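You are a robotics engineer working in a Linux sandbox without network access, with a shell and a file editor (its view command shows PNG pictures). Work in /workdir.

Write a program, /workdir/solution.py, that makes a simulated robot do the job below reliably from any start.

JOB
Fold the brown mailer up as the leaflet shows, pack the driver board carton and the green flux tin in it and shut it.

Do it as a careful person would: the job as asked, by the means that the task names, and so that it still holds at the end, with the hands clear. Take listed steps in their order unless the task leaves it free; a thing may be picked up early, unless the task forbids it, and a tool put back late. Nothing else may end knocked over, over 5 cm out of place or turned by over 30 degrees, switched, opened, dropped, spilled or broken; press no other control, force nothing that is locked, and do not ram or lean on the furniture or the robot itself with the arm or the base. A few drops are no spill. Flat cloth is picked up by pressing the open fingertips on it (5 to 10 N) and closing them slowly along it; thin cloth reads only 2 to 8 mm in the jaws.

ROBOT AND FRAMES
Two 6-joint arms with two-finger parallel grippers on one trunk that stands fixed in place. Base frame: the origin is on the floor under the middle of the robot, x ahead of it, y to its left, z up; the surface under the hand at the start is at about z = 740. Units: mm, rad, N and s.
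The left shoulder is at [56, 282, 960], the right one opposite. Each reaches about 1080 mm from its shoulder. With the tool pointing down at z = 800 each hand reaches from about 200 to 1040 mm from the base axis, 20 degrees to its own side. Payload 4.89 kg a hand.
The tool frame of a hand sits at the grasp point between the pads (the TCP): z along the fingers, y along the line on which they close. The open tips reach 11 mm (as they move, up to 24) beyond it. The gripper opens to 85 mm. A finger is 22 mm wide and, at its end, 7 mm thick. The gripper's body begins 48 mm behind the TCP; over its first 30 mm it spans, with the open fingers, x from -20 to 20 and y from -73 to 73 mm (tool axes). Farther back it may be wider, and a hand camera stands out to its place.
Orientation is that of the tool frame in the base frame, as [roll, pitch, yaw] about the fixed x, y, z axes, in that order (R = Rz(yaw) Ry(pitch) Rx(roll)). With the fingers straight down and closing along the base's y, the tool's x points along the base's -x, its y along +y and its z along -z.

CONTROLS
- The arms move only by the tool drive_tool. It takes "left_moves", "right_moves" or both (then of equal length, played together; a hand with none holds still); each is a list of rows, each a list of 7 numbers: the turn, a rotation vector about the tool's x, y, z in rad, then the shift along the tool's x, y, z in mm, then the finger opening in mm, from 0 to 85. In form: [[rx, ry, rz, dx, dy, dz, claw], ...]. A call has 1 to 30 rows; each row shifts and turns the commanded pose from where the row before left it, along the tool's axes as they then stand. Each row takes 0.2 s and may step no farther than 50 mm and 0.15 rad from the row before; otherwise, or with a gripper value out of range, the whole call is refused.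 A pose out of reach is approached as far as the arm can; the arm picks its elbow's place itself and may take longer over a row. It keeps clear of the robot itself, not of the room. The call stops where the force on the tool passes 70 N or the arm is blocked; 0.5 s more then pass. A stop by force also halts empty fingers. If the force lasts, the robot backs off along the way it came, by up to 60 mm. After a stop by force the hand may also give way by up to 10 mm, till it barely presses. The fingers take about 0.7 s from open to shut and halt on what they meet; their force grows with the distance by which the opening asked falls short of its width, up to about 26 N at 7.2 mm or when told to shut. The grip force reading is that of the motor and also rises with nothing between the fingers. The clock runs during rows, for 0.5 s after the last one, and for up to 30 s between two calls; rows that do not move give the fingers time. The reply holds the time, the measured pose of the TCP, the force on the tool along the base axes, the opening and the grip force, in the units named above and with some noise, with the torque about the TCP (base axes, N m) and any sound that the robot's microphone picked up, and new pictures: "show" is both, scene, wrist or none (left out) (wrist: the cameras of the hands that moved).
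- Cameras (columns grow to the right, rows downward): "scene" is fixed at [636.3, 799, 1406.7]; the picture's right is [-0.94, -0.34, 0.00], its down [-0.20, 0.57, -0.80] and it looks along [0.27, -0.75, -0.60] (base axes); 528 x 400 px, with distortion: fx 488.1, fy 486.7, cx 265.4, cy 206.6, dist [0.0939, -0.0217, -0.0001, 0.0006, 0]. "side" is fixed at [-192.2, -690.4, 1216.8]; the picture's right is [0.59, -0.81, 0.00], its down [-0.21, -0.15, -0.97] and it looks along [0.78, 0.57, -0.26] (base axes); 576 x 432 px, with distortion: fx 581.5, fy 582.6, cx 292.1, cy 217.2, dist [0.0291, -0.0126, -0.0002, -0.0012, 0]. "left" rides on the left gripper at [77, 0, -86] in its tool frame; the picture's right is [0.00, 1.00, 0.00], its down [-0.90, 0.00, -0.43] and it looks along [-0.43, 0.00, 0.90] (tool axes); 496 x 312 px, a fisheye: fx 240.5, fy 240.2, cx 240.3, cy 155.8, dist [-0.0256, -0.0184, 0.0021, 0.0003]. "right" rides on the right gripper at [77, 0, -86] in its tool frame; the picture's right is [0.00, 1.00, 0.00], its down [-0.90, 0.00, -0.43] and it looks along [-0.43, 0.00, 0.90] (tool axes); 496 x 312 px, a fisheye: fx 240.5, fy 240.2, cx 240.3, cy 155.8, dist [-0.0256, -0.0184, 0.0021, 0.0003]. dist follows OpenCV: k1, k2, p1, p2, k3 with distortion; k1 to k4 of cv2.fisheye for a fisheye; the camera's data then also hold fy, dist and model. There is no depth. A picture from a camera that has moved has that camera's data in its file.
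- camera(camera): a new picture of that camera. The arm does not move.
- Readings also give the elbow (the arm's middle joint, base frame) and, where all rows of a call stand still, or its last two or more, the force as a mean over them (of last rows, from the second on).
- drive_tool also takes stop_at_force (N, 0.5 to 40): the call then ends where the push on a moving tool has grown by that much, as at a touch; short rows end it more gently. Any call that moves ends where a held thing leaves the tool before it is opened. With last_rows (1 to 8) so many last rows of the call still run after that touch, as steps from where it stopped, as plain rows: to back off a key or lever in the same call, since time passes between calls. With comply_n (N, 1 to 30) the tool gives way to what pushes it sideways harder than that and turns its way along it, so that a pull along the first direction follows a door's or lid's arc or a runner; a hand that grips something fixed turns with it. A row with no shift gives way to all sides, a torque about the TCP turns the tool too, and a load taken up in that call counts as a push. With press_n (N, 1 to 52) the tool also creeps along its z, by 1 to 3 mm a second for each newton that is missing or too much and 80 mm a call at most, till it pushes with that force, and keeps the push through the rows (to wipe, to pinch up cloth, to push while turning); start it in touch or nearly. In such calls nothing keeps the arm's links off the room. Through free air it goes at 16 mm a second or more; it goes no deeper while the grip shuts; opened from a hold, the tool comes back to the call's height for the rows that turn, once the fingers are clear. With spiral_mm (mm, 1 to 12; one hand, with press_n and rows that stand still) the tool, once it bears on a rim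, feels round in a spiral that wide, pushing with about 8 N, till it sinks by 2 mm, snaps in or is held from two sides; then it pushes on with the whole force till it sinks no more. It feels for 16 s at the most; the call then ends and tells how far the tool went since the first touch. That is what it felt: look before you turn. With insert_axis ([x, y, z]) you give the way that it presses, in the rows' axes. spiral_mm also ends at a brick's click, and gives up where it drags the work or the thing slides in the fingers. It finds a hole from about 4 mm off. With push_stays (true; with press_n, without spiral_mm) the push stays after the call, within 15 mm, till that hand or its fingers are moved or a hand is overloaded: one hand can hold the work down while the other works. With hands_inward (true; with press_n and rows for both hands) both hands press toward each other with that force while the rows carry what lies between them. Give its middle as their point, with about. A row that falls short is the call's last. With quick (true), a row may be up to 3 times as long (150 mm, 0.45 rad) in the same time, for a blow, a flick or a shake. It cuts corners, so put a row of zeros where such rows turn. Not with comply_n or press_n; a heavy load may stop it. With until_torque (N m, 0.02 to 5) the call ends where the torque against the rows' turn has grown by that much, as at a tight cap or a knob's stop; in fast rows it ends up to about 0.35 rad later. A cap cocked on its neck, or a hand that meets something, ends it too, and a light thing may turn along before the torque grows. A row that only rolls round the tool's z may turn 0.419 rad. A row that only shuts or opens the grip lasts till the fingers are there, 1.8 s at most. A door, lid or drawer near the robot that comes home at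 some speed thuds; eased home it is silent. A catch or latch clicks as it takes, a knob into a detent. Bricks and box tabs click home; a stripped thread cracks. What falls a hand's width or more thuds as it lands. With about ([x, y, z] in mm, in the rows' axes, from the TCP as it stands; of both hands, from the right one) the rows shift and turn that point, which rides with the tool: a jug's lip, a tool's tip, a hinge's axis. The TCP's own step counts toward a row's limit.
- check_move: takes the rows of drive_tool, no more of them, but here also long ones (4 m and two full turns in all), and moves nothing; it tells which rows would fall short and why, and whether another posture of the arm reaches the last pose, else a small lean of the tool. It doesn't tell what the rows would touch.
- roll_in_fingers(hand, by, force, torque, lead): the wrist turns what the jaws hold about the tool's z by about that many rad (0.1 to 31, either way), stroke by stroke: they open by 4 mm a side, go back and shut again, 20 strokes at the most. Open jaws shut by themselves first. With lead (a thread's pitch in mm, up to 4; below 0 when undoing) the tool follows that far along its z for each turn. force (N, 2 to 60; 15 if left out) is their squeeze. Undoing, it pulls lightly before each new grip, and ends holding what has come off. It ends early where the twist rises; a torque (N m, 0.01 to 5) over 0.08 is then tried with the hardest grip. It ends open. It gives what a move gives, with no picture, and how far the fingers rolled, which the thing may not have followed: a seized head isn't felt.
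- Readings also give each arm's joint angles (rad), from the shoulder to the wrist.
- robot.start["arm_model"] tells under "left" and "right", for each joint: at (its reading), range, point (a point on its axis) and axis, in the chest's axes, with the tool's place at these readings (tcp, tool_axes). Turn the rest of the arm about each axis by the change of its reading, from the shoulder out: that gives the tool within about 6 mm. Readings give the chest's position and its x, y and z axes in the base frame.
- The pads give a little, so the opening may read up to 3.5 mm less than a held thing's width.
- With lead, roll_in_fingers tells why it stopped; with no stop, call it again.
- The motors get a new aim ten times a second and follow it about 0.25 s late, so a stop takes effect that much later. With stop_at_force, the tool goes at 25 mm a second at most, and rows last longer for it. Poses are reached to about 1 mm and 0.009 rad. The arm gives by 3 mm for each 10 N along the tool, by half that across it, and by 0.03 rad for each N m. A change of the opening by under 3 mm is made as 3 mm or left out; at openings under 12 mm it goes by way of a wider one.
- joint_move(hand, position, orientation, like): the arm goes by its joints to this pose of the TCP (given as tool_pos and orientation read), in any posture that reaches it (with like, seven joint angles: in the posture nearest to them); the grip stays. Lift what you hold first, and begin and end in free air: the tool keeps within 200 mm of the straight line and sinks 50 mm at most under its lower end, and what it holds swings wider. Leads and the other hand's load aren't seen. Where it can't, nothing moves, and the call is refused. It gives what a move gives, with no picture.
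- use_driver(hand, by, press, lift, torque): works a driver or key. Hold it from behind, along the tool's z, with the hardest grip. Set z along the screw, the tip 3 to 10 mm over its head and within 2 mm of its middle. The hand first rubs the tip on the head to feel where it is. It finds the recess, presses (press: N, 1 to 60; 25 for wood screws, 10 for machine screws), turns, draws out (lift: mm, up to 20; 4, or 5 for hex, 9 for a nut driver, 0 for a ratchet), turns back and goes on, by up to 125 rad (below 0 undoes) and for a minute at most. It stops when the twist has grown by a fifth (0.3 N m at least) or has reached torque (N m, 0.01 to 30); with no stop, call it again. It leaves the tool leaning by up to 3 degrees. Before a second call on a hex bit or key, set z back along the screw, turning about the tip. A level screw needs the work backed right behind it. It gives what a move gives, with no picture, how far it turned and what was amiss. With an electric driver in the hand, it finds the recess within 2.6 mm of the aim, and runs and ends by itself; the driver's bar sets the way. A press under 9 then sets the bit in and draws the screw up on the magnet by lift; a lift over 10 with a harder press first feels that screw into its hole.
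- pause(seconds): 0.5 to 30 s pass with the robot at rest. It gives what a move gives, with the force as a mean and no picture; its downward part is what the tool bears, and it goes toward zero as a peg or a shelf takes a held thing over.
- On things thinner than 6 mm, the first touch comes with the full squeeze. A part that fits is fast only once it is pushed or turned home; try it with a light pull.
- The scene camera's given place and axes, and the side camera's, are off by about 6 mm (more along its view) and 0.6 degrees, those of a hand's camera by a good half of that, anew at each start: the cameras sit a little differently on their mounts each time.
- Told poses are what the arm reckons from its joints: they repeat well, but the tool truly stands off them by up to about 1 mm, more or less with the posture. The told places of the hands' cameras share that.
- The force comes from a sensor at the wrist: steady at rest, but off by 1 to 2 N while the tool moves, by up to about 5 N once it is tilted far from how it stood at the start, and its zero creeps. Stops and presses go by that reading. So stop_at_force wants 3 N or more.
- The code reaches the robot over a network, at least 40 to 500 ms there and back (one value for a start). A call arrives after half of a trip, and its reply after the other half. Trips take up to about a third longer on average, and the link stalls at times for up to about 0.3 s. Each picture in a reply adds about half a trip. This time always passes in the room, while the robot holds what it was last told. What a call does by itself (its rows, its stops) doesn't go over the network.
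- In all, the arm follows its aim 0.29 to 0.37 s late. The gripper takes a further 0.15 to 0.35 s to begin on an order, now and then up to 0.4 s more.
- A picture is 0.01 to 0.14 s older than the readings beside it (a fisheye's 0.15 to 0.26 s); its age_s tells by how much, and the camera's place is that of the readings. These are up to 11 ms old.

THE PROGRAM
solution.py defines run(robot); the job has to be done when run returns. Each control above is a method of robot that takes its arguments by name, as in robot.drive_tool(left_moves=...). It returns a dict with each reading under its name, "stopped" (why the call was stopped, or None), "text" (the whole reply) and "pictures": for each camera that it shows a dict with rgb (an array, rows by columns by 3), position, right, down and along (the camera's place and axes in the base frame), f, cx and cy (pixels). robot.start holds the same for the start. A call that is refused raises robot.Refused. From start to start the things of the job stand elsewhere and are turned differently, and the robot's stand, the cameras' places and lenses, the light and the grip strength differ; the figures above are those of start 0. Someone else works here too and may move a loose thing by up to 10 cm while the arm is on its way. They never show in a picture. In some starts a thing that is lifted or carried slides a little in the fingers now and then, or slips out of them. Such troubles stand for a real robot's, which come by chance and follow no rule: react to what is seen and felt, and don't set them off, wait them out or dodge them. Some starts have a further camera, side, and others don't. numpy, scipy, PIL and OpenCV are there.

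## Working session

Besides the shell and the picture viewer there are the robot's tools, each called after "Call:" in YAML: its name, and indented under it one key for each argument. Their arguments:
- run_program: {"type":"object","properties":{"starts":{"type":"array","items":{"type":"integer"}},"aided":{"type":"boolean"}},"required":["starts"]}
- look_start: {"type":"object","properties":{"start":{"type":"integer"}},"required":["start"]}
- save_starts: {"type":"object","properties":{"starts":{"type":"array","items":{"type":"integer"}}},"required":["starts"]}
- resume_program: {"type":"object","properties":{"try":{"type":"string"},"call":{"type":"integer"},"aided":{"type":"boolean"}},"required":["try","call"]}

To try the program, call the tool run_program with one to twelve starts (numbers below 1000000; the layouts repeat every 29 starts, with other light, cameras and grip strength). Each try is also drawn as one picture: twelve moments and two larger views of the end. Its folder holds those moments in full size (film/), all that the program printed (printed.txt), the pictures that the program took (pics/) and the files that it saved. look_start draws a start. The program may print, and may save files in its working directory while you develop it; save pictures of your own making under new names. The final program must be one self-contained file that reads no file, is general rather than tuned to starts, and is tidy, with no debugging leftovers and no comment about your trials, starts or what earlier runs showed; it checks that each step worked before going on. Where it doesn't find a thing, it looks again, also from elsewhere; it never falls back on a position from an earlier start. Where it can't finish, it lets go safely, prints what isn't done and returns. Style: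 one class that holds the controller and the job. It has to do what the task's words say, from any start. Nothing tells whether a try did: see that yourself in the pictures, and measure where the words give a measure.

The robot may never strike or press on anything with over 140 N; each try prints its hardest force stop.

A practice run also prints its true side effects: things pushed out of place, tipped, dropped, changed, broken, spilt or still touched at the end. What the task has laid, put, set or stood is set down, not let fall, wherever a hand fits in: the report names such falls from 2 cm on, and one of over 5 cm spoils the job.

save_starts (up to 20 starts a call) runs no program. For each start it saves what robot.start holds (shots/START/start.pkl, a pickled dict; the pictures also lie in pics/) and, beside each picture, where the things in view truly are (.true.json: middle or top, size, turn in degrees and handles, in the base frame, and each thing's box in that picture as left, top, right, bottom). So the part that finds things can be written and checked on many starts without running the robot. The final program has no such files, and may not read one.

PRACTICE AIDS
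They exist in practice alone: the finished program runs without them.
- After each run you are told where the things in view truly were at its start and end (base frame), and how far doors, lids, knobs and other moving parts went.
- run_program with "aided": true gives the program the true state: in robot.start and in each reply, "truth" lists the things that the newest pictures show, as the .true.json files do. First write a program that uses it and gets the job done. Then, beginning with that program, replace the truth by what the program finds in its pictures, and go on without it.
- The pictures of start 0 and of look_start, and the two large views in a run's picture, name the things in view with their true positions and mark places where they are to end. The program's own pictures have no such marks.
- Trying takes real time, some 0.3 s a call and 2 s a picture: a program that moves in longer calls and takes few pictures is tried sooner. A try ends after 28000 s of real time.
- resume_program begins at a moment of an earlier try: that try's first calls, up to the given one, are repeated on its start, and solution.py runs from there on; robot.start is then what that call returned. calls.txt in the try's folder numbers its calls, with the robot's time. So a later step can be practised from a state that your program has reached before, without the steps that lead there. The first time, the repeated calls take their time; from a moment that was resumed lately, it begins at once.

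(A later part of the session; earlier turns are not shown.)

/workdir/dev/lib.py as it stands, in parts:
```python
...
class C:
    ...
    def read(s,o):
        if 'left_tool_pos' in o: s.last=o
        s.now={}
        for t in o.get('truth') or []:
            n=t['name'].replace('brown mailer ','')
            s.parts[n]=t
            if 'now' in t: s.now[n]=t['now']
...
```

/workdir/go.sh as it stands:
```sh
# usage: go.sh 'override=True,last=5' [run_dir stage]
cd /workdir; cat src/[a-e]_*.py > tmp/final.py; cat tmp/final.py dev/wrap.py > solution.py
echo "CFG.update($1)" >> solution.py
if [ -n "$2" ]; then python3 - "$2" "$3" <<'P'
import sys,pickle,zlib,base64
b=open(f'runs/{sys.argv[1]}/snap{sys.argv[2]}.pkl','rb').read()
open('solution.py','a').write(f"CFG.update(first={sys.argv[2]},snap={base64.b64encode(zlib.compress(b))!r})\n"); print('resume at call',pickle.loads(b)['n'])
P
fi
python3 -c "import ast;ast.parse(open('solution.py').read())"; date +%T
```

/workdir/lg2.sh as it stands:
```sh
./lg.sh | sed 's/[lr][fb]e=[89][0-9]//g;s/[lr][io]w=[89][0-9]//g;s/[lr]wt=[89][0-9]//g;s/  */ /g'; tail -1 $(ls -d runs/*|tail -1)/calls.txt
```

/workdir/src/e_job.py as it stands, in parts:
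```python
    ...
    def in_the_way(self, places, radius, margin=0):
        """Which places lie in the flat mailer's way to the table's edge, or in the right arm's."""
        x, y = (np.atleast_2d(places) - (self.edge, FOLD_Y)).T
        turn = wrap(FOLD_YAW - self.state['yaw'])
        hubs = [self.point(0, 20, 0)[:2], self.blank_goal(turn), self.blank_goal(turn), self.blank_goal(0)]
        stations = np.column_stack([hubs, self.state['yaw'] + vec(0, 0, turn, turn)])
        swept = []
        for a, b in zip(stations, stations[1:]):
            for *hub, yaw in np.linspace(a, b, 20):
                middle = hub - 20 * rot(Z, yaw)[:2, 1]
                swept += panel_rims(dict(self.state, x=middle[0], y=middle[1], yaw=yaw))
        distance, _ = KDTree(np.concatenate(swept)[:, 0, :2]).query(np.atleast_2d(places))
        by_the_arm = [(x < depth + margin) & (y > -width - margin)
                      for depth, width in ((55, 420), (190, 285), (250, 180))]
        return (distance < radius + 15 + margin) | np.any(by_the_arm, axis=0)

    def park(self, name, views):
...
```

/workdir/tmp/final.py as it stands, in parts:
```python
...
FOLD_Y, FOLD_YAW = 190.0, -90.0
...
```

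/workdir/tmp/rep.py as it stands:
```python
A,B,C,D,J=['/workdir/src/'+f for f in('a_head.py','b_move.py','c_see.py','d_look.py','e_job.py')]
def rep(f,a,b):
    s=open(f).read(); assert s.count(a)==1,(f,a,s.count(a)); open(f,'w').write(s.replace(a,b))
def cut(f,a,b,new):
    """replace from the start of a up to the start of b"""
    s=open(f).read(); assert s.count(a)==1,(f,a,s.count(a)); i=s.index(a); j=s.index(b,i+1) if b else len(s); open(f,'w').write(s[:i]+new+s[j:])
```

View /workdir/tmp/m2.png

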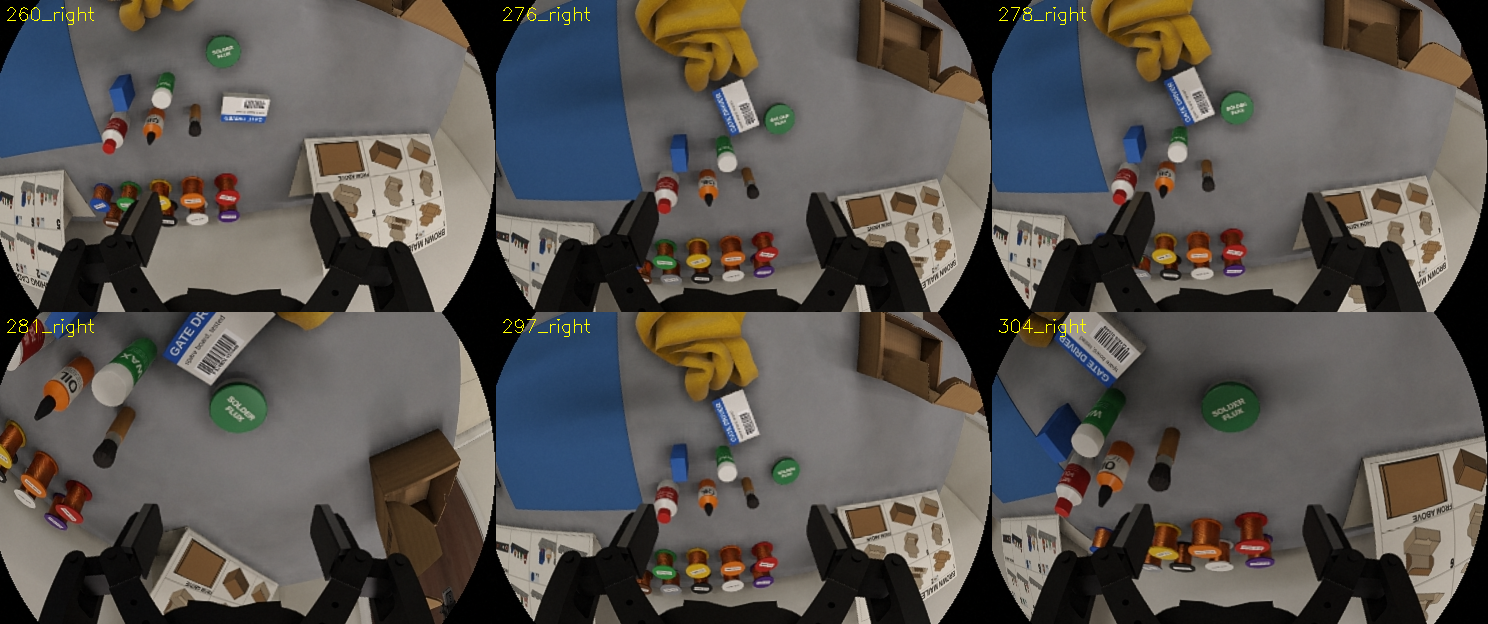

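```bash
cd /workdir && python3 - <<'E'
exec(open('tmp/rep.py').read())
rep(J,"""        x, y = (np.atleast_2d(places) - (self.edge, FOLD_Y)).T
        turn""","""        x, y = (np.atleast_2d(places) - (self.edge, FOLD_Y)).T
        by_the_arm = np.any([(x < depth + margin) & (y > -width - margin)
                             for depth, width in ((55, 420), (190, 285), (250, 180))], axis=0)
        if self.at_edge:
            return by_the_arm
        turn""")
rep(J,"""        by_the_arm = [(x < depth + margin) & (y > -width - margin)
                      for depth, width in ((55, 420), (190, 285), (250, 180))]
        return (distance < radius + 15 + margin) | np.any(by_the_arm, axis=0)
""","""        return by_the_arm | (distance < radius + 15 + margin)
""")
import glob
for d in sorted(glob.glob('runs/05[17]_start*')):
    k=[l.split()[3] for l in open(d+'/calls.txt')]
    seg=[len(s) for s in ''.join('C' if x=='camera' else 'd' for x in k).split('C')]
    n=int(d.split('start')[1]); print(n,n%29,' '.join(map(str,seg[-22:])))
E
grep -n "def in_the_way" -A20 src/e_job.py
```

```text
1016 1 9 8 6 10 22 10 13 6 5 11 6 2 1 2 10 2 2 1 2 10 13 1
1017 2 9 8 6 10 22 10 13 6 5 11 6 2 1 2 10 2 2 1 2 10 13 1
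1019 4 9 8 6 10 22 10 13 6 5 11 6 2 1 2 10 2 2 1 2 10 14 1
1020 5 2 10 2 2 1 0 1 0 2 2 11 2 2 1 0 1 0 2 2 10 14 1
1022 7 10 13 6 5 11 6 2 1 2 8 2 2 1 2 10 2 2 1 2 10 14 1
1023 8 9 8 6 10 22 10 13 6 5 11 6 2 1 2 10 2 2 1 2 10 13 1
1025 10 9 8 6 10 22 10 13 6 5 11 6 2 1 2 10 2 2 1 2 10 13 1
1026 11 9 8 6 10 22 10 13 6 5 11 6 2 1 2 10 2 2 1 2 10 13 1
1027 12 9 8 6 10 22 10 13 6 5 11 6 2 1 2 10 2 2 1 2 10 13 1
1030 15 9 8 6 10 22 10 13 6 5 11 6 2 1 2 10 2 2 1 2 10 13 1
1031 16 9 8 6 10 22 10 13 6 5 11 6 2 1 2 10 2 2 1 2 10 13 1
1033 18 9 8 6 10 22 10 13 6 5 11 6 2 1 2 10 2 2 1 2 10 14 1
2030 0 9 8 6 10 22 10 13 6 5 11 6 2 1 2 10 2 2 1 2 10 13 1
2033 3 9 8 6 10 22 10 13 6 5 11 6 2 1 2 10 2 2 1 2 10 13 1
2036 6 9 8 6 10 22 10 13 6 5 11 6 2 1 2 10 2 2 1 2 10 13 1
2039 9 6 10 22 10 13 6 5 11 6 2 1 2 10 2 2 1 2 9 2 10 13 1
2043 13 9 8 6 10 22 10 13 6 5 11 6 2 1 2 10 2 2 1 2 10 14 1
2044 14 6 10 22 10 13 6 5 11 6 2 1 2 10 2 2 1 2 9 2 10 13 1
2047 17 9 8 6 10 22 10 13 6 5 11 6 2 1 2 10 2 2 1 2 10 13 1
2049 19 9 8 6 10 22 10 13 6 5 11 6 2 1 2 10 2 2 1 2 10 13 1
2051 21 11 6 2 1 2 11 2 2 1 0 1 0 2 2 10 2 2 1 2 10 13 1
2052 22 9 8 6 10 22 10 13 6 5 11 6 2 1 2 10 2 2 1 2 10 14 1
2054 24 9 8 6 10 22 10 13 6 5 11 6 2 1 2 10 2 2 1 2 10 14 1
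2058 28 2 1 2 9 1 2 8 2 2 1 1 2 9 2 10 2 2 1 2 10 13 1
101:    def in_the_way(self, places, radius, margin=0):
102-        """Which places lie in the flat mailer's way to the table's edge, or in the right arm's."""
103-        x, y = (np.atleast_2d(places) - (self.edge, FOLD_Y)).T
104-        by_the_arm = np.any([(x < depth + margin) & (y > -width - margin)
105-                             for depth, width in ((55, 420), (190, 285), (250, 180))], axis=0)
106-        if self.at_edge:
107-            return by_the_arm
108-        turn = wrap(FOLD_YAW - self.state['yaw'])
109-        hubs = [self.point(0, 20, 0)[:2], self.blank_goal(turn), self.blank_goal(turn), self.blank_goal(0)]
110-        stations = np.column_stack([hubs, self.state['yaw'] + vec(0, 0, turn, turn)])
111-        swept = []
112-        for a, b in zip(stations, stations[1:]):
113-            for *hub, yaw in np.linspace(a, b, 20):
114-                middle = hub - 20 * rot(Z, yaw)[:2, 1]
115-                swept += panel_rims(dict(self.state, x=middle[0], y=middle[1], yaw=yaw))
116-        distance, _ = KDTree(np.concatenate(swept)[:, 0, :2]).query(np.atleast_2d(places))
117-        return by_the_arm | (distance < radius + 15 + margin)
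118-
119-    def park(self, name, views):
120-        """Puts an item on a free spot where the right hand can take it for packing."""
121-        middle = vec(self.edge + 230, FOLD_Y - 310)
```

```bash
cd /workdir && ./go.sh 'tol=3'; cp tmp/final.py solution.py; cp tmp/final.py tmp/final_v3.py; awk 'length>120' solution.py | wc -l; diff tmp/final_v2.py solution.py; python3 -c "import ast;ast.parse(open('solution.py').read());print(3016%29)"
```

```text
21:15:13
0
753a754,757
>         by_the_arm = np.any([(x < depth + margin) & (y > -width - margin)
>                              for depth, width in ((55, 420), (190, 285), (250, 180))], axis=0)
>         if self.at_edge:
>             return by_the_arm
763,765c767
<         by_the_arm = [(x < depth + margin) & (y > -width - margin)
<                       for depth, width in ((55, 420), (190, 285), (250, 180))]
<         return (distance < radius + 15 + margin) | np.any(by_the_arm, axis=0)
---
>         return by_the_arm | (distance < radius + 15 + margin)
0
```

Call:
run_program:
  starts: [3044,3030,3025,3036,3039,3041,3042,3043,3021,3073,3016,3040]
  aided: false

```text
start 3044: the program ran to its end; ended at 732 s after 296 calls; force stops 0; side effects: none; picture: runs/058_start3044/film.png
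truly, at the start (base frame, mm): brown mailer middle [731.0, 261.0, 741.0], turned 62.0 degrees; driver board carton middle [952.0, -17.0, 748.0], turned -98.0 degrees; brown mailer inside top [728.0, 263.0, 743.0], turned 62.0 degrees; green flux tin middle [628.0, -53.0, 748.0], turned 155.0 degrees; brown mailer lid middle [582.0, 341.0, 741.0], turned to -0.0 degrees (shut 90.0, open 0.0); brown mailer right lid wing middle [630.0, 433.0, 741.0], turned to 0.0 degrees (shut 90.0, open 0.0); brown mailer back wall middle [656.0, 302.0, 741.0], turned to -0.0 degrees (shut 90.0, open 0.0); brown mailer right back ear middle [711.0, 402.0, 741.0], turned to 0.0 degrees (shut 90.0, open 0.0); brown mailer tuck flap middle [511.0, 379.0, 741.0], turned to -0.0 degrees (shut 90.0, open 0.0); duster middle [699.0, -176.0, 757.0], its own corners [[765.0, -86.0, 741.0], [799.0, -181.0, 746.0], [630.0, -188.0, 749.0], [645.0, -99.0, 741.0]], 25% lying open; brown mailer left lid wing middle [533.0, 250.0, 741.0], turned to 0.0 degrees (shut 90.0, open 0.0); brown mailer left back ear middle [603.0, 200.0, 741.0], turned to 0.0 degrees (shut 90.0, open 0.0); brown mailer right outer wall middle [789.0, 369.0, 741.0], turned to -0.0 degrees (shut 90.0, open 0.0); brown mailer right wall top middle [804.0, 398.0, 741.0], turned to 0.0 degrees (shut 90.0, open 0.0); brown mailer right inner wall middle [819.0, 426.0, 741.0], turned to 0.0 degrees (shut 90.0, open 0.0); brown mailer left outer wall middle [674.0, 153.0, 741.0], turned to -0.0 degrees (shut 90.0, open 0.0)
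truly, at the end (base frame, mm): brown mailer middle [684.0, 186.0, 741.0], turned -90.0 degrees; driver board carton middle [683.0, 221.0, 751.0], turned -180.0 degrees; brown mailer inside top [688.0, 186.0, 743.0], turned -90.0 degrees; green flux tin middle [684.0, 150.0, 751.0], turned 41.0 degrees; brown mailer right wall top middle [684.0, 95.0, 799.0], turned to 91.1 degrees (shut 90.0, open 0.0); brown mailer left wall top middle [684.0, 276.0, 799.0], turned to 92.1 degrees (shut 90.0, open 0.0); brown mailer right front ear middle [652.0, 95.0, 770.0], turned to 89.5 degrees (shut 90.0, open 0.0); brown mailer left front ear middle [652.0, 276.0, 770.0], turned to 89.5 degrees (shut 90.0, open 0.0); brown mailer right outer wall middle [684.0, 92.0, 771.0], turned to 89.5 degrees (shut 90.0, open 0.0); brown mailer left outer wall middle [684.0, 279.0, 771.0], turned to 89.5 degrees (shut 90.0, open 0.0); brown mailer right inner wall middle [684.0, 99.0, 771.0], turned to 88.2 degrees (shut 90.0, open 0.0); brown mailer right lid wing middle [684.0, 107.0, 776.0], turned to 98.8 degrees (shut 90.0, open 0.0); brown mailer left lid wing middle [684.0, 265.0, 776.0], turned to 96.8 degrees (shut 90.0, open 0.0); brown mailer left inner wall middle [684.0, 272.0, 771.0], turned to 87.2 degrees (shut 90.0, open 0.0); brown mailer right back ear middle [715.0, 95.0, 769.0], turned to 89.5 degrees (shut 90.0, open 0.0); brown mailer left back ear middle [715.0, 276.0, 769.0], turned to 89.5 degrees (shut 90.0, open 0.0)
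truly, parts that move: brown mailer lid turns from 90 (shut) to 0 (open) degrees: -0 at the start, -7.5 to 91.1 on the way, 91.1 at the end; brown mailer right lid wing turns from 90 (shut) to 0 (open) degrees: 0 at the start, 0 to 171.9 on the way, 98.8 at the end; brown mailer back wall turns from 90 (shut) to 0 (open) degrees: -0 at the start, -0.8 to 154.6 on the way, 91.3 at the end; brown mailer right back ear turns from 90 (shut) to 0 (open) degrees: 0 at the start, -50.6 to 152 on the way, 89.5 at the end; brown mailer tuck flap turns from 90 (shut) to 0 (open) degrees: -0 at the start, -0.2 to 113.5 on the way, 88.5 at the end; brown mailer left lid wing turns from 90 (shut) to 0 (open) degrees: 0 at the start, 0 to 168.5 on the way, 96.8 at the end; brown mailer left back ear turns from 90 (shut) to 0 (open) degrees: 0 at the start, -50.6 to 151.3 on the way, 89.5 at the end; brown mailer right outer wall turns from 90 (shut) to 0 (open) degrees: -0 at the start, -0.1 to 90.4 on the way, 89.5 at the end
The mailer is folded, packed and shut.

start 3030: the program ran to its end; ended at 812 s after 345 calls; force stops 0; side effects: none; picture: runs/058_start3030/film.png
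truly, at the start (base frame, mm): brown mailer middle [718.0, 197.0, 741.0], turned -62.0 degrees; driver board carton middle [714.0, -55.0, 748.0], turned 136.0 degrees; brown mailer inside top [722.0, 199.0, 743.0], turned -62.0 degrees; green flux tin middle [998.0, -37.0, 748.0], turned 173.0 degrees; duster middle [699.0, -276.0, 757.0], its own corners [[765.0, -186.0, 741.0], [799.0, -281.0, 746.0], [630.0, -288.0, 749.0], [645.0, -199.0, 741.0]], 25% lying open; brown mailer left inner wall middle [632.0, 362.0, 741.0], turned to 0.0 degrees (shut 90.0, open 0.0); brown mailer left wall top middle [646.0, 334.0, 741.0], turned to 0.0 degrees (shut 90.0, open 0.0); brown mailer left back ear middle [739.0, 337.0, 741.0], turned to 0.0 degrees (shut 90.0, open 0.0); brown mailer left outer wall middle [661.0, 305.0, 741.0], turned to -0.0 degrees (shut 90.0, open 0.0); brown mailer left lid wing middle [821.0, 367.0, 741.0], turned to 0.0 degrees (shut 90.0, open 0.0); brown mailer right front ear middle [697.0, 56.0, 741.0], turned to -0.0 degrees (shut 90.0, open 0.0); brown mailer left front ear middle [590.0, 259.0, 741.0], turned to -0.0 degrees (shut 90.0, open 0.0); brown mailer back wall middle [794.0, 236.0, 741.0], turned to -0.0 degrees (shut 90.0, open 0.0); brown mailer lid middle [868.0, 275.0, 741.0], turned to -0.0 degrees (shut 90.0, open 0.0); brown mailer right inner wall middle [805.0, 31.0, 741.0], turned to 0.0 degrees (shut 90.0, open 0.0); brown mailer front wall middle [643.0, 157.0, 741.0], turned to 0.0 degrees (shut 90.0, open 0.0)
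truly, at the end (base frame, mm): brown mailer middle [688.0, 184.0, 741.0], turned -90.0 degrees; driver board carton middle [687.0, 222.0, 751.0], turned -180.0 degrees; brown mailer inside top [692.0, 184.0, 743.0], turned -90.0 degrees; green flux tin middle [998.0, -37.0, 748.0], turned 173.0 degrees; brown mailer left lid wing middle [727.0, 264.0, 856.0], turned to 95.0 degrees (shut 90.0, open 0.0); brown mailer right lid wing middle [725.0, 104.0, 856.0], turned to 97.4 degrees (shut 90.0, open 0.0); brown mailer left wall top middle [688.0, 274.0, 799.0], turned to 91.7 degrees (shut 90.0, open 0.0); brown mailer right wall top middle [687.0, 94.0, 799.0], turned to 91.4 degrees (shut 90.0, open 0.0); brown mailer left front ear middle [656.0, 274.0, 769.0], turned to 89.5 degrees (shut 90.0, open 0.0); brown mailer right front ear middle [655.0, 94.0, 769.0], turned to 89.5 degrees (shut 90.0, open 0.0); brown mailer left outer wall middle [688.0, 277.0, 771.0], turned to 89.5 degrees (shut 90.0, open 0.0); brown mailer right outer wall middle [687.0, 90.0, 771.0], turned to 89.5 degrees (shut 90.0, open 0.0); brown mailer left inner wall middle [688.0, 270.0, 771.0], turned to 87.6 degrees (shut 90.0, open 0.0); brown mailer right inner wall middle [687.0, 98.0, 771.0], turned to 87.9 degrees (shut 90.0, open 0.0); brown mailer left back ear middle [720.0, 274.0, 770.0], turned to 89.5 degrees (shut 90.0, open 0.0); brown mailer right back ear middle [719.0, 94.0, 770.0], turned to 89.5 degrees (shut 90.0, open 0.0)
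truly, parts that move: brown mailer left inner wall turns from 90 (shut) to 0 (open) degrees: 0 at the start, 0 to 108.6 on the way, 87.6 at the end; brown mailer left wall top turns from 90 (shut) to 0 (open) degrees: 0 at the start, 0 to 99 on the way, 91.7 at the end; brown mailer left back ear turns from 90 (shut) to 0 (open) degrees: 0 at the start, -47.5 to 152.4 on the way, 89.5 at the end; brown mailer left outer wall turns from 90 (shut) to 0 (open) degrees: -0 at the start, -0 to 90.3 on the way, 89.5 at the end; brown mailer left lid wing turns from 90 (shut) to 0 (open) degrees: 0 at the start, 0 to 165 on the way, 95 at the end; brown mailer right front ear turns from 90 (shut) to 0 (open) degrees: -0 at the start, -45.6 to 155.9 on the way, 89.5 at the end; brown mailer left front ear turns from 90 (shut) to 0 (open) degrees: -0 at the start, -45.6 to 158 on the way, 89.5 at the end; brown mailer back wall turns from 90 (shut) to 0 (open) degrees: -0 at the start, -0.7 to 153.7 on the way, 89.2 at the end
Trying again, as the green flux tin is not in the fingers.
Trying again, as the green flux tin is not in the fingers.
Trying again, as the green flux tin is not in the fingers.
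Stopped, as the green flux tin is not in the fingers. Not done: pack the green flux tin, shut the lid.

start 3025: the program ran to its end; ended at 660 s after 252 calls; force stops 0; side effects: none; picture: runs/058_start3025/film.png
truly, at the start (base frame, mm): brown mailer middle [754.0, 294.0, 741.0], turned -96.0 degrees; driver board carton middle [935.0, 95.0, 748.0], turned 23.0 degrees; brown mailer inside top [758.0, 293.0, 743.0], turned -96.0 degrees; green flux tin middle [1008.0, -11.0, 748.0], turned 32.0 degrees; brown mailer left front ear middle [683.0, 417.0, 741.0], turned to -0.0 degrees (shut 90.0, open 0.0); duster middle [750.0, -226.0, 757.0], its own corners [[815.0, -136.0, 741.0], [850.0, -231.0, 746.0], [680.0, -238.0, 749.0], [695.0, -149.0, 741.0]], 25% lying open; brown mailer left wall top middle [770.0, 448.0, 741.0], turned to 0.0 degrees (shut 90.0, open 0.0); brown mailer left inner wall middle [774.0, 479.0, 741.0], turned to 0.0 degrees (shut 90.0, open 0.0); brown mailer left outer wall middle [767.0, 416.0, 741.0], turned to -0.0 degrees (shut 90.0, open 0.0); brown mailer front wall middle [669.0, 303.0, 741.0], turned to 0.0 degrees (shut 90.0, open 0.0); brown mailer left back ear middle [850.0, 399.0, 741.0], turned to 0.0 degrees (shut 90.0, open 0.0); brown mailer right inner wall middle [734.0, 108.0, 741.0], turned to 0.0 degrees (shut 90.0, open 0.0); brown mailer right front ear middle [658.0, 189.0, 741.0], turned to -0.0 degrees (shut 90.0, open 0.0); brown mailer back wall middle [839.0, 285.0, 741.0], turned to -0.0 degrees (shut 90.0, open 0.0); brown mailer right wall top middle [738.0, 140.0, 741.0], turned to 0.0 degrees (shut 90.0, open 0.0); green wax stick middle [940.0, -190.0, 775.0], turned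 -90.0 degrees
truly, at the end (base frame, mm): brown mailer middle [734.0, 186.0, 741.0], turned -90.0 degrees; driver board carton middle [732.0, 224.0, 751.0], turned 0.0 degrees; brown mailer inside top [738.0, 186.0, 743.0], turned -90.0 degrees; green flux tin middle [734.0, 152.0, 751.0], turned 10.0 degrees; brown mailer left wall top middle [734.0, 276.0, 799.0], turned to 91.4 degrees (shut 90.0, open 0.0); brown mailer right wall top middle [734.0, 96.0, 799.0], turned to 91.5 degrees (shut 90.0, open 0.0); brown mailer left front ear middle [702.0, 276.0, 770.0], turned to 89.5 degrees (shut 90.0, open 0.0); brown mailer right front ear middle [702.0, 96.0, 770.0], turned to 89.5 degrees (shut 90.0, open 0.0); brown mailer left outer wall middle [734.0, 280.0, 771.0], turned to 89.5 degrees (shut 90.0, open 0.0); brown mailer right outer wall middle [734.0, 93.0, 771.0], turned to 89.5 degrees (shut 90.0, open 0.0); brown mailer left inner wall middle [734.0, 272.0, 771.0], turned to 87.9 degrees (shut 90.0, open 0.0); brown mailer left lid wing middle [734.0, 265.0, 776.0], turned to 97.2 degrees (shut 90.0, open 0.0); brown mailer right inner wall middle [734.0, 100.0, 771.0], turned to 87.8 degrees (shut 90.0, open 0.0); brown mailer right lid wing middle [735.0, 107.0, 776.0], turned to 99.0 degrees (shut 90.0, open 0.0); brown mailer left back ear middle [765.0, 276.0, 769.0], turned to 89.5 degrees (shut 90.0, open 0.0); brown mailer right back ear middle [765.0, 96.0, 769.0], turned to 89.5 degrees (shut 90.0, open 0.0)
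truly, parts that move: brown mailer left front ear turns from 90 (shut) to 0 (open) degrees: -0 at the start, -42.5 to 158.3 on the way, 89.5 at the end; brown mailer left wall top turns from 90 (shut) to 0 (open) degrees: 0 at the start, 0 to 99 on the way, 91.4 at the end; brown mailer left inner wall turns from 90 (shut) to 0 (open) degrees: 0 at the start, 0 to 108.2 on the way, 87.9 at the end; brown mailer left outer wall turns from 90 (shut) to 0 (open) degrees: -0 at the start, -0 to 90.2 on the way, 89.5 at the end; brown mailer front wall turns from 90 (shut) to 0 (open) degrees: 0 at the start, -2.3 to 150.4 on the way, 89.1 at the end; brown mailer left back ear turns from 90 (shut) to 0 (open) degrees: 0 at the start, -45.7 to 153.5 on the way, 89.5 at the end; brown mailer right inner wall turns from 90 (shut) to 0 (open) degrees: 0 at the start, 0 to 108.7 on the way, 87.8 at the end; brown mailer right front ear turns from 90 (shut) to 0 (open) degrees: -0 at the start, -42.5 to 155.4 on the way, 89.5 at the end
The mailer is folded, packed and shut.

start 3036: the program ran to its end; ended at 650 s after 250 calls; force stops 0; side effects: none; picture: runs/058_start3036/film.png
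truly, at the start (base frame, mm): brown mailer middle [810.0, 173.0, 741.0], turned -14.0 degrees; driver board carton middle [762.0, -85.0, 748.0], turned 136.0 degrees; brown mailer inside top [811.0, 177.0, 743.0], turned -14.0 degrees; green flux tin middle [905.0, -69.0, 748.0], turned -160.0 degrees; duster middle [749.0, -226.0, 757.0], its own corners [[815.0, -136.0, 741.0], [849.0, -231.0, 746.0], [680.0, -238.0, 749.0], [695.0, -149.0, 741.0]], 25% lying open; brown mailer left inner wall middle [629.0, 219.0, 741.0], turned to -0.0 degrees (shut 90.0, open 0.0); brown mailer left wall top middle [660.0, 211.0, 741.0], turned to -0.0 degrees (shut 90.0, open 0.0); brown mailer left outer wall middle [692.0, 203.0, 741.0], turned to -0.0 degrees (shut 90.0, open 0.0); brown mailer left front ear middle [678.0, 120.0, 741.0], turned to -0.0 degrees (shut 90.0, open 0.0); brown mailer left back ear middle [720.0, 283.0, 741.0], turned to 0.0 degrees (shut 90.0, open 0.0); brown mailer front wall middle [789.0, 90.0, 741.0], turned to 0.0 degrees (shut 90.0, open 0.0); brown mailer left lid wing middle [752.0, 364.0, 741.0], turned to 0.0 degrees (shut 90.0, open 0.0)
truly, at the end (base frame, mm): brown mailer middle [734.0, 184.0, 741.0], turned -90.0 degrees; driver board carton middle [729.0, 222.0, 751.0], turned 179.0 degrees; brown mailer inside top [738.0, 184.0, 743.0], turned -90.0 degrees; green flux tin middle [733.0, 151.0, 751.0], turned 169.0 degrees; brown mailer left wall top middle [734.0, 274.0, 799.0], turned to 91.9 degrees (shut 90.0, open 0.0); brown mailer right wall top middle [734.0, 94.0, 799.0], turned to 91.1 degrees (shut 90.0, open 0.0); brown mailer left front ear middle [702.0, 274.0, 770.0], turned to 89.5 degrees (shut 90.0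, open 0.0); brown mailer right front ear middle [702.0, 94.0, 770.0], turned to 89.5 degrees (shut 90.0, open 0.0); brown mailer left outer wall middle [734.0, 278.0, 771.0], turned to 89.5 degrees (shut 90.0, open 0.0); brown mailer right outer wall middle [734.0, 91.0, 771.0], turned to 89.5 degrees (shut 90.0, open 0.0); brown mailer left lid wing middle [734.0, 264.0, 776.0], turned to 96.7 degrees (shut 90.0, open 0.0); brown mailer left inner wall middle [734.0, 271.0, 771.0], turned to 87.4 degrees (shut 90.0, open 0.0); brown mailer right inner wall middle [734.0, 98.0, 771.0], turned to 88.2 degrees (shut 90.0, open 0.0); brown mailer right lid wing middle [734.0, 105.0, 776.0], turned to 99.1 degrees (shut 90.0, open 0.0); brown mailer left back ear middle [765.0, 274.0, 769.0], turned to 89.5 degrees (shut 90.0, open 0.0); brown mailer right back ear middle [765.0, 94.0, 769.0], turned to 89.5 degrees (shut 90.0, open 0.0)
truly, parts that move: brown mailer left inner wall turns from 90 (shut) to 0 (open) degrees: -0 at the start, -0 to 109 on the way, 87.4 at the end; brown mailer left wall top turns from 90 (shut) to 0 (open) degrees: -0 at the start, -0 to 99.1 on the way, 91.9 at the end; brown mailer left outer wall turns from 90 (shut) to 0 (open) degrees: -0 at the start, -0 to 90.3 on the way, 89.5 at the end; brown mailer left front ear turns from 90 (shut) to 0 (open) degrees: -0 at the start, -40.1 to 156.4 on the way, 89.5 at the end; brown mailer left back ear turns from 90 (shut) to 0 (open) degrees: 0 at the start, -46.5 to 153.4 on the way, 89.5 at the end; brown mailer front wall turns from 90 (shut) to 0 (open) degrees: 0 at the start, -2.4 to 149.8 on the way, 89.1 at the end; brown mailer left lid wing turns from 90 (shut) to 0 (open) degrees: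 0 at the start, 0 to 168 on the way, 96.7 at the end; brown mailer back wall turns from 90 (shut) to 0 (open) degrees: -0 at the start, -0.7 to 153.5 on the way, 91.3 at the end
The mailer is folded, packed and shut.

start 3039: the program ran to its end; ended at 618 s after 225 calls; force stops 0; side effects: none; picture: runs/058_start3039/film.png
truly, at the start (base frame, mm): brown mailer middle [756.0, 135.0, 741.0], turned -72.0 degrees; driver board carton middle [724.0, -169.0, 748.0], turned 91.0 degrees; brown mailer inside top [759.0, 136.0, 743.0], turned -72.0 degrees; green flux tin middle [974.0, -171.0, 748.0], turned -19.0 degrees; duster middle [750.0, -426.0, 757.0], its own corners [[815.0, -336.0, 741.0], [850.0, -431.0, 746.0], [680.0, -438.0, 749.0], [695.0, -349.0, 741.0]], 25% lying open; brown mailer left inner wall middle [698.0, 313.0, 741.0], turned to 0.0 degrees (shut 90.0, open 0.0); brown mailer left wall top middle [708.0, 282.0, 741.0], turned to -0.0 degrees (shut 90.0, open 0.0); brown mailer left outer wall middle [718.0, 252.0, 741.0], turned to -0.0 degrees (shut 90.0, open 0.0); brown mailer left back ear middle [800.0, 270.0, 741.0], turned to 0.0 degrees (shut 90.0, open 0.0); brown mailer left front ear middle [640.0, 218.0, 741.0], turned to -0.0 degrees (shut 90.0, open 0.0); green wax stick middle [940.0, -390.0, 775.0], turned -90.0 degrees; brown mailer left lid wing middle [886.0, 286.0, 741.0], turned to 0.0 degrees (shut 90.0, open 0.0); blue polishing block middle [940.0, -460.0, 766.0], turned -90.0 degrees; brown mailer back wall middle [837.0, 162.0, 741.0], turned to -0.0 degrees (shut 90.0, open 0.0); brown mailer front wall middle [675.0, 109.0, 741.0], turned to 0.0 degrees (shut 90.0, open 0.0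); brown mailer right inner wall middle [813.0, -42.0, 741.0], turned to 0.0 degrees (shut 90.0, open 0.0)
truly, at the end (base frame, mm): brown mailer middle [735.0, 184.0, 741.0], turned -90.0 degrees; driver board carton middle [733.0, 222.0, 751.0], turned 0.0 degrees; brown mailer inside top [739.0, 184.0, 743.0], turned -90.0 degrees; green flux tin middle [736.0, 149.0, 751.0], turned -34.0 degrees; brown mailer left wall top middle [735.0, 274.0, 800.0], turned to 89.8 degrees (shut 90.0, open 0.0); brown mailer right wall top middle [735.0, 94.0, 799.0], turned to 91.5 degrees (shut 90.0, open 0.0); brown mailer left front ear middle [703.0, 274.0, 770.0], turned to 89.5 degrees (shut 90.0, open 0.0); brown mailer right front ear middle [703.0, 94.0, 770.0], turned to 89.5 degrees (shut 90.0, open 0.0); brown mailer left outer wall middle [735.0, 278.0, 771.0], turned to 89.5 degrees (shut 90.0, open 0.0); brown mailer right outer wall middle [735.0, 90.0, 771.0], turned to 89.5 degrees (shut 90.0, open 0.0); brown mailer left lid wing middle [735.0, 264.0, 776.0], turned to 95.5 degrees (shut 90.0, open 0.0); brown mailer left inner wall middle [735.0, 270.0, 771.0], turned to 89.5 degrees (shut 90.0, open 0.0); brown mailer right inner wall middle [735.0, 98.0, 771.0], turned to 87.8 degrees (shut 90.0, open 0.0); brown mailer right lid wing middle [735.0, 105.0, 776.0], turned to 98.1 degrees (shut 90.0, open 0.0); brown mailer left back ear middle [766.0, 274.0, 769.0], turned to 89.5 degrees (shut 90.0, open 0.0); brown mailer right back ear middle [766.0, 94.0, 769.0], turned to 89.5 degrees (shut 90.0, open 0.0)
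truly, parts that move: brown mailer left inner wall turns from 90 (shut) to 0 (open) degrees: 0 at the start, 0 to 108.3 on the way, 89.5 at the end; brown mailer left wall top turns from 90 (shut) to 0 (open) degrees: -0 at the start, -0 to 99.1 on the way, 89.8 at the end; brown mailer left outer wall turns from 90 (shut) to 0 (open) degrees: -0 at the start, -0 to 90.3 on the way, 89.5 at the end; brown mailer left back ear turns from 90 (shut) to 0 (open) degrees: 0 at the start, -45.3 to 156.2 on the way, 89.5 at the end; brown mailer left front ear turns from 90 (shut) to 0 (open) degrees: -0 at the start, -46.5 to 151.9 on the way, 89.5 at the end; brown mailer left lid wing turns from 90 (shut) to 0 (open) degrees: 0 at the start, 0 to 165.9 on the way, 95.5 at the end; brown mailer back wall turns from 90 (shut) to 0 (open) degrees: -0 at the start, -0.7 to 153.2 on the way, 91.3 at the end; brown mailer front wall turns from 90 (shut) to 0 (open) degrees: 0 at the start, -2.4 to 151.5 on the way, 89.1 at the end
The mailer is folded, packed and shut.

start 3041: the program ran to its end; ended at 631 s after 258 calls; force stops 0; side effects: none; picture: runs/058_start3041/film.png
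truly, at the start (base frame, mm): brown mailer middle [754.0, 256.0, 741.0], turned -106.0 degrees; driver board carton middle [650.0, -42.0, 748.0], turned -7.0 degrees; brown mailer inside top [758.0, 255.0, 743.0], turned -106.0 degrees; green flux tin middle [859.0, 34.0, 748.0], turned -99.0 degrees; brown mailer front wall middle [672.0, 280.0, 741.0], turned to 0.0 degrees (shut 90.0, open 0.0); brown mailer left front ear middle [706.0, 390.0, 741.0], turned to -0.0 degrees (shut 90.0, open 0.0); brown mailer right front ear middle [641.0, 170.0, 741.0], turned to -0.0 degrees (shut 90.0, open 0.0); brown mailer left outer wall middle [789.0, 374.0, 741.0], turned to -0.0 degrees (shut 90.0, open 0.0); brown mailer right outer wall middle [719.0, 139.0, 741.0], turned to -0.0 degrees (shut 90.0, open 0.0); brown mailer left wall top middle [798.0, 405.0, 741.0], turned to 0.0 degrees (shut 90.0, open 0.0); brown mailer right inner wall middle [701.0, 77.0, 741.0], turned to 0.0 degrees (shut 90.0, open 0.0); brown mailer right wall top middle [710.0, 108.0, 741.0], turned to 0.0 degrees (shut 90.0, open 0.0); brown mailer left inner wall middle [807.0, 435.0, 741.0], turned to 0.0 degrees (shut 90.0, open 0.0); brown mailer back wall middle [836.0, 232.0, 741.0], turned to -0.0 degrees (shut 90.0, open 0.0); duster middle [699.0, -276.0, 757.0], its own corners [[765.0, -186.0, 741.0], [799.0, -281.0, 746.0], [630.0, -288.0, 749.0], [645.0, -199.0, 741.0]], 25% lying open; brown mailer left back ear middle [867.0, 343.0, 741.0], turned to 0.0 degrees (shut 90.0, open 0.0)
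truly, at the end (base frame, mm): brown mailer middle [686.0, 186.0, 741.0], turned -90.0 degrees; driver board carton middle [685.0, 223.0, 751.0], turned 0.0 degrees; brown mailer inside top [690.0, 186.0, 743.0], turned -90.0 degrees; green flux tin middle [688.0, 152.0, 751.0], turned -131.0 degrees; brown mailer left wall top middle [686.0, 276.0, 799.0], turned to 92.0 degrees (shut 90.0, open 0.0); brown mailer right wall top middle [686.0, 96.0, 799.0], turned to 90.8 degrees (shut 90.0, open 0.0); brown mailer left front ear middle [654.0, 276.0, 770.0], turned to 89.5 degrees (shut 90.0, open 0.0); brown mailer right front ear middle [654.0, 96.0, 770.0], turned to 89.5 degrees (shut 90.0, open 0.0); brown mailer left outer wall middle [686.0, 279.0, 771.0], turned to 89.5 degrees (shut 90.0, open 0.0); brown mailer left lid wing middle [686.0, 266.0, 776.0], turned to 95.0 degrees (shut 90.0, open 0.0); brown mailer left inner wall middle [686.0, 272.0, 771.0], turned to 87.3 degrees (shut 90.0, open 0.0); brown mailer right outer wall middle [686.0, 92.0, 771.0], turned to 89.5 degrees (shut 90.0, open 0.0); brown mailer right inner wall middle [686.0, 100.0, 771.0], turned to 88.5 degrees (shut 90.0, open 0.0); brown mailer right lid wing middle [686.0, 107.0, 776.0], turned to 97.9 degrees (shut 90.0, open 0.0); brown mailer left back ear middle [717.0, 276.0, 769.0], turned to 89.5 degrees (shut 90.0, open 0.0); brown mailer right back ear middle [717.0, 96.0, 769.0], turned to 89.5 degrees (shut 90.0, open 0.0)
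truly, parts that move: brown mailer front wall turns from 90 (shut) to 0 (open) degrees: 0 at the start, -2.4 to 150.9 on the way, 89.1 at the end; brown mailer left front ear turns from 90 (shut) to 0 (open) degrees: -0 at the start, -44.1 to 157.3 on the way, 89.5 at the end; brown mailer right front ear turns from 90 (shut) to 0 (open) degrees: -0 at the start, -44.1 to 154.9 on the way, 89.5 at the end; brown mailer left outer wall turns from 90 (shut) to 0 (open) degrees: -0 at the start, -0 to 90.3 on the way, 89.5 at the end; brown mailer right outer wall turns from 90 (shut) to 0 (open) degrees: -0 at the start, -0.1 to 90.4 on the way, 89.5 at the end; brown mailer left wall top turns from 90 (shut) to 0 (open) degrees: 0 at the start, 0 to 99.1 on the way, 92 at the end; brown mailer right inner wall turns from 90 (shut) to 0 (open) degrees: 0 at the start, 0 to 108.6 on the way, 88.5 at the end; brown mailer right wall top turns from 90 (shut) to 0 (open) degrees: 0 at the start, -1.3 to 98.6 on the way, 90.8 at the end
The mailer is folded, packed and shut.

start 3042: the program ran to its end; ended at 619 s after 231 calls; force stops 0; side effects: none; picture: runs/058_start3042/film.png
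truly, at the start (base frame, mm): brown mailer middle [788.0, 125.0, 741.0], turned -64.0 degrees; driver board carton middle [713.0, -118.0, 748.0], turned -162.0 degrees; brown mailer inside top [791.0, 127.0, 743.0], turned -64.0 degrees; green flux tin middle [852.0, -165.0, 748.0], turned 92.0 degrees; duster middle [750.0, -326.0, 757.0], its own corners [[815.0, -236.0, 741.0], [850.0, -331.0, 746.0], [680.0, -338.0, 749.0], [695.0, -249.0, 741.0]], 25% lying open; brown mailer left front ear middle [661.0, 191.0, 741.0], turned to -0.0 degrees (shut 90.0, open 0.0); brown mailer left inner wall middle [704.0, 293.0, 741.0], turned to 0.0 degrees (shut 90.0, open 0.0); brown mailer left wall top middle [719.0, 264.0, 741.0], turned to 0.0 degrees (shut 90.0, open 0.0); brown mailer left outer wall middle [733.0, 235.0, 741.0], turned to -0.0 degrees (shut 90.0, open 0.0); green wax stick middle [940.0, -290.0, 775.0], turned -90.0 degrees; brown mailer front wall middle [711.0, 87.0, 741.0], turned to 0.0 degrees (shut 90.0, open 0.0); brown mailer left back ear middle [812.0, 266.0, 741.0], turned to 0.0 degrees (shut 90.0, open 0.0); blue polishing block middle [940.0, -360.0, 766.0], turned -90.0 degrees; brown mailer right front ear middle [763.0, -15.0, 741.0], turned to -0.0 degrees (shut 90.0, open 0.0); dusting brush middle [1000.0, -250.0, 776.0], turned -90.0 degrees; orange oil bottle middle [1005.0, -320.0, 780.0], turned -90.0 degrees
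truly, at the end (base frame, mm): brown mailer middle [738.0, 186.0, 741.0], turned -91.0 degrees; driver board carton middle [737.0, 224.0, 751.0], turned 179.0 degrees; brown mailer inside top [742.0, 186.0, 743.0], turned -91.0 degrees; green flux tin middle [737.0, 152.0, 751.0], turned 78.0 degrees; brown mailer right wall top middle [737.0, 96.0, 799.0], turned to 91.2 degrees (shut 90.0, open 0.0); brown mailer left wall top middle [739.0, 276.0, 800.0], turned to 89.9 degrees (shut 90.0, open 0.0); brown mailer right front ear middle [705.0, 96.0, 770.0], turned to 89.5 degrees (shut 90.0, open 0.0); brown mailer left front ear middle [707.0, 276.0, 770.0], turned to 89.5 degrees (shut 90.0, open 0.0); brown mailer right outer wall middle [737.0, 92.0, 771.0], turned to 89.5 degrees (shut 90.0, open 0.0); brown mailer left outer wall middle [739.0, 280.0, 771.0], turned to 89.5 degrees (shut 90.0, open 0.0); brown mailer right lid wing middle [738.0, 106.0, 776.0], turned to 96.1 degrees (shut 90.0, open 0.0); brown mailer right inner wall middle [737.0, 100.0, 771.0], turned to 88.1 degrees (shut 90.0, open 0.0); brown mailer left lid wing middle [739.0, 267.0, 776.0], turned to 93.5 degrees (shut 90.0, open 0.0); brown mailer left inner wall middle [739.0, 272.0, 771.0], turned to 89.4 degrees (shut 90.0, open 0.0); brown mailer right back ear middle [768.0, 96.0, 769.0], turned to 89.5 degrees (shut 90.0, open 0.0); brown mailer left back ear middle [770.0, 276.0, 769.0], turned to 89.5 degrees (shut 90.0, open 0.0)
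truly, parts that move: brown mailer left front ear turns from 90 (shut) to 0 (open) degrees: -0 at the start, -41.4 to 158.6 on the way, 89.5 at the end; brown mailer left inner wall turns from 90 (shut) to 0 (open) degrees: 0 at the start, 0 to 107.2 on the way, 89.4 at the end; brown mailer left wall top turns from 90 (shut) to 0 (open) degrees: 0 at the start, 0 to 99.1 on the way, 89.9 at the end; brown mailer left outer wall turns from 90 (shut) to 0 (open) degrees: -0 at the start, -0 to 90.3 on the way, 89.5 at the end; brown mailer front wall turns from 90 (shut) to 0 (open) degrees: 0 at the start, -2.6 to 150.1 on the way, 89.1 at the end; brown mailer left back ear turns from 90 (shut) to 0 (open) degrees: 0 at the start, -46.7 to 151 on the way, 89.5 at the end; brown mailer right front ear turns from 90 (shut) to 0 (open) degrees: -0 at the start, -41.4 to 156.1 on the way, 89.5 at the end; brown mailer back wall turns from 90 (shut) to 0 (open) degrees: -0 at the start, -0.6 to 153.5 on the way, 91.3 at the end
The mailer is folded, packed and shut.

start 3043: the program ran to its end; ended at 603 s after 239 calls; force stops 0; side effects: none; picture: runs/058_start3043/film.png
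truly, at the start (base frame, mm): brown mailer middle [738.0, 189.0, 741.0], turned -105.0 degrees; driver board carton middle [728.0, -94.0, 748.0], turned 177.0 degrees; brown mailer inside top [742.0, 188.0, 743.0], turned -105.0 degrees; green flux tin middle [829.0, -141.0, 748.0], turned -51.0 degrees; duster middle [749.0, -326.0, 757.0], its own corners [[815.0, -236.0, 741.0], [849.0, -331.0, 746.0], [680.0, -338.0, 749.0], [695.0, -249.0, 741.0]], 25% lying open; green wax stick middle [940.0, -290.0, 775.0], turned -90.0 degrees; blue polishing block middle [940.0, -360.0, 766.0], turned -90.0 degrees; brown mailer left front ear middle [687.0, 322.0, 741.0], turned to -0.0 degrees (shut 90.0, open 0.0); brown mailer front wall middle [656.0, 211.0, 741.0], turned to 0.0 degrees (shut 90.0, open 0.0); dusting brush middle [1000.0, -250.0, 776.0], turned -90.0 degrees; brown mailer left outer wall middle [771.0, 307.0, 741.0], turned to -0.0 degrees (shut 90.0, open 0.0); brown mailer left wall top middle [779.0, 338.0, 741.0], turned to 0.0 degrees (shut 90.0, open 0.0); orange oil bottle middle [1005.0, -320.0, 780.0], turned -90.0 degrees; brown mailer left inner wall middle [787.0, 369.0, 741.0], turned to 0.0 degrees (shut 90.0, open 0.0); brown mailer right inner wall middle [690.0, 9.0, 741.0], turned to 0.0 degrees (shut 90.0, open 0.0); metal polish bottle middle [1005.0, -390.0, 781.0], turned -90.0 degrees
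truly, at the end (base frame, mm): brown mailer middle [733.0, 185.0, 741.0], turned -90.0 degrees; driver board carton middle [729.0, 223.0, 751.0], turned -179.0 degrees; brown mailer inside top [737.0, 185.0, 743.0], turned -90.0 degrees; green flux tin middle [734.0, 151.0, 751.0], turned -66.0 degrees; brown mailer left wall top middle [733.0, 275.0, 799.0], turned to 91.9 degrees (shut 90.0, open 0.0); brown mailer right wall top middle [733.0, 95.0, 799.0], turned to 92.1 degrees (shut 90.0, open 0.0); brown mailer left front ear middle [701.0, 275.0, 770.0], turned to 89.5 degrees (shut 90.0, open 0.0); brown mailer right front ear middle [701.0, 95.0, 770.0], turned to 89.5 degrees (shut 90.0, open 0.0); brown mailer left outer wall middle [733.0, 278.0, 771.0], turned to 89.5 degrees (shut 90.0, open 0.0); brown mailer right outer wall middle [733.0, 91.0, 771.0], turned to 89.5 degrees (shut 90.0, open 0.0); brown mailer left lid wing middle [734.0, 265.0, 776.0], turned to 96.6 degrees (shut 90.0, open 0.0); brown mailer left inner wall middle [733.0, 271.0, 771.0], turned to 87.4 degrees (shut 90.0, open 0.0); brown mailer right inner wall middle [733.0, 99.0, 771.0], turned to 87.2 degrees (shut 90.0, open 0.0); brown mailer right lid wing middle [734.0, 106.0, 776.0], turned to 98.6 degrees (shut 90.0, open 0.0); brown mailer left back ear middle [764.0, 275.0, 769.0], turned to 89.5 degrees (shut 90.0, open 0.0); brown mailer right back ear middle [764.0, 95.0, 769.0], turned to 89.5 degrees (shut 90.0, open 0.0)
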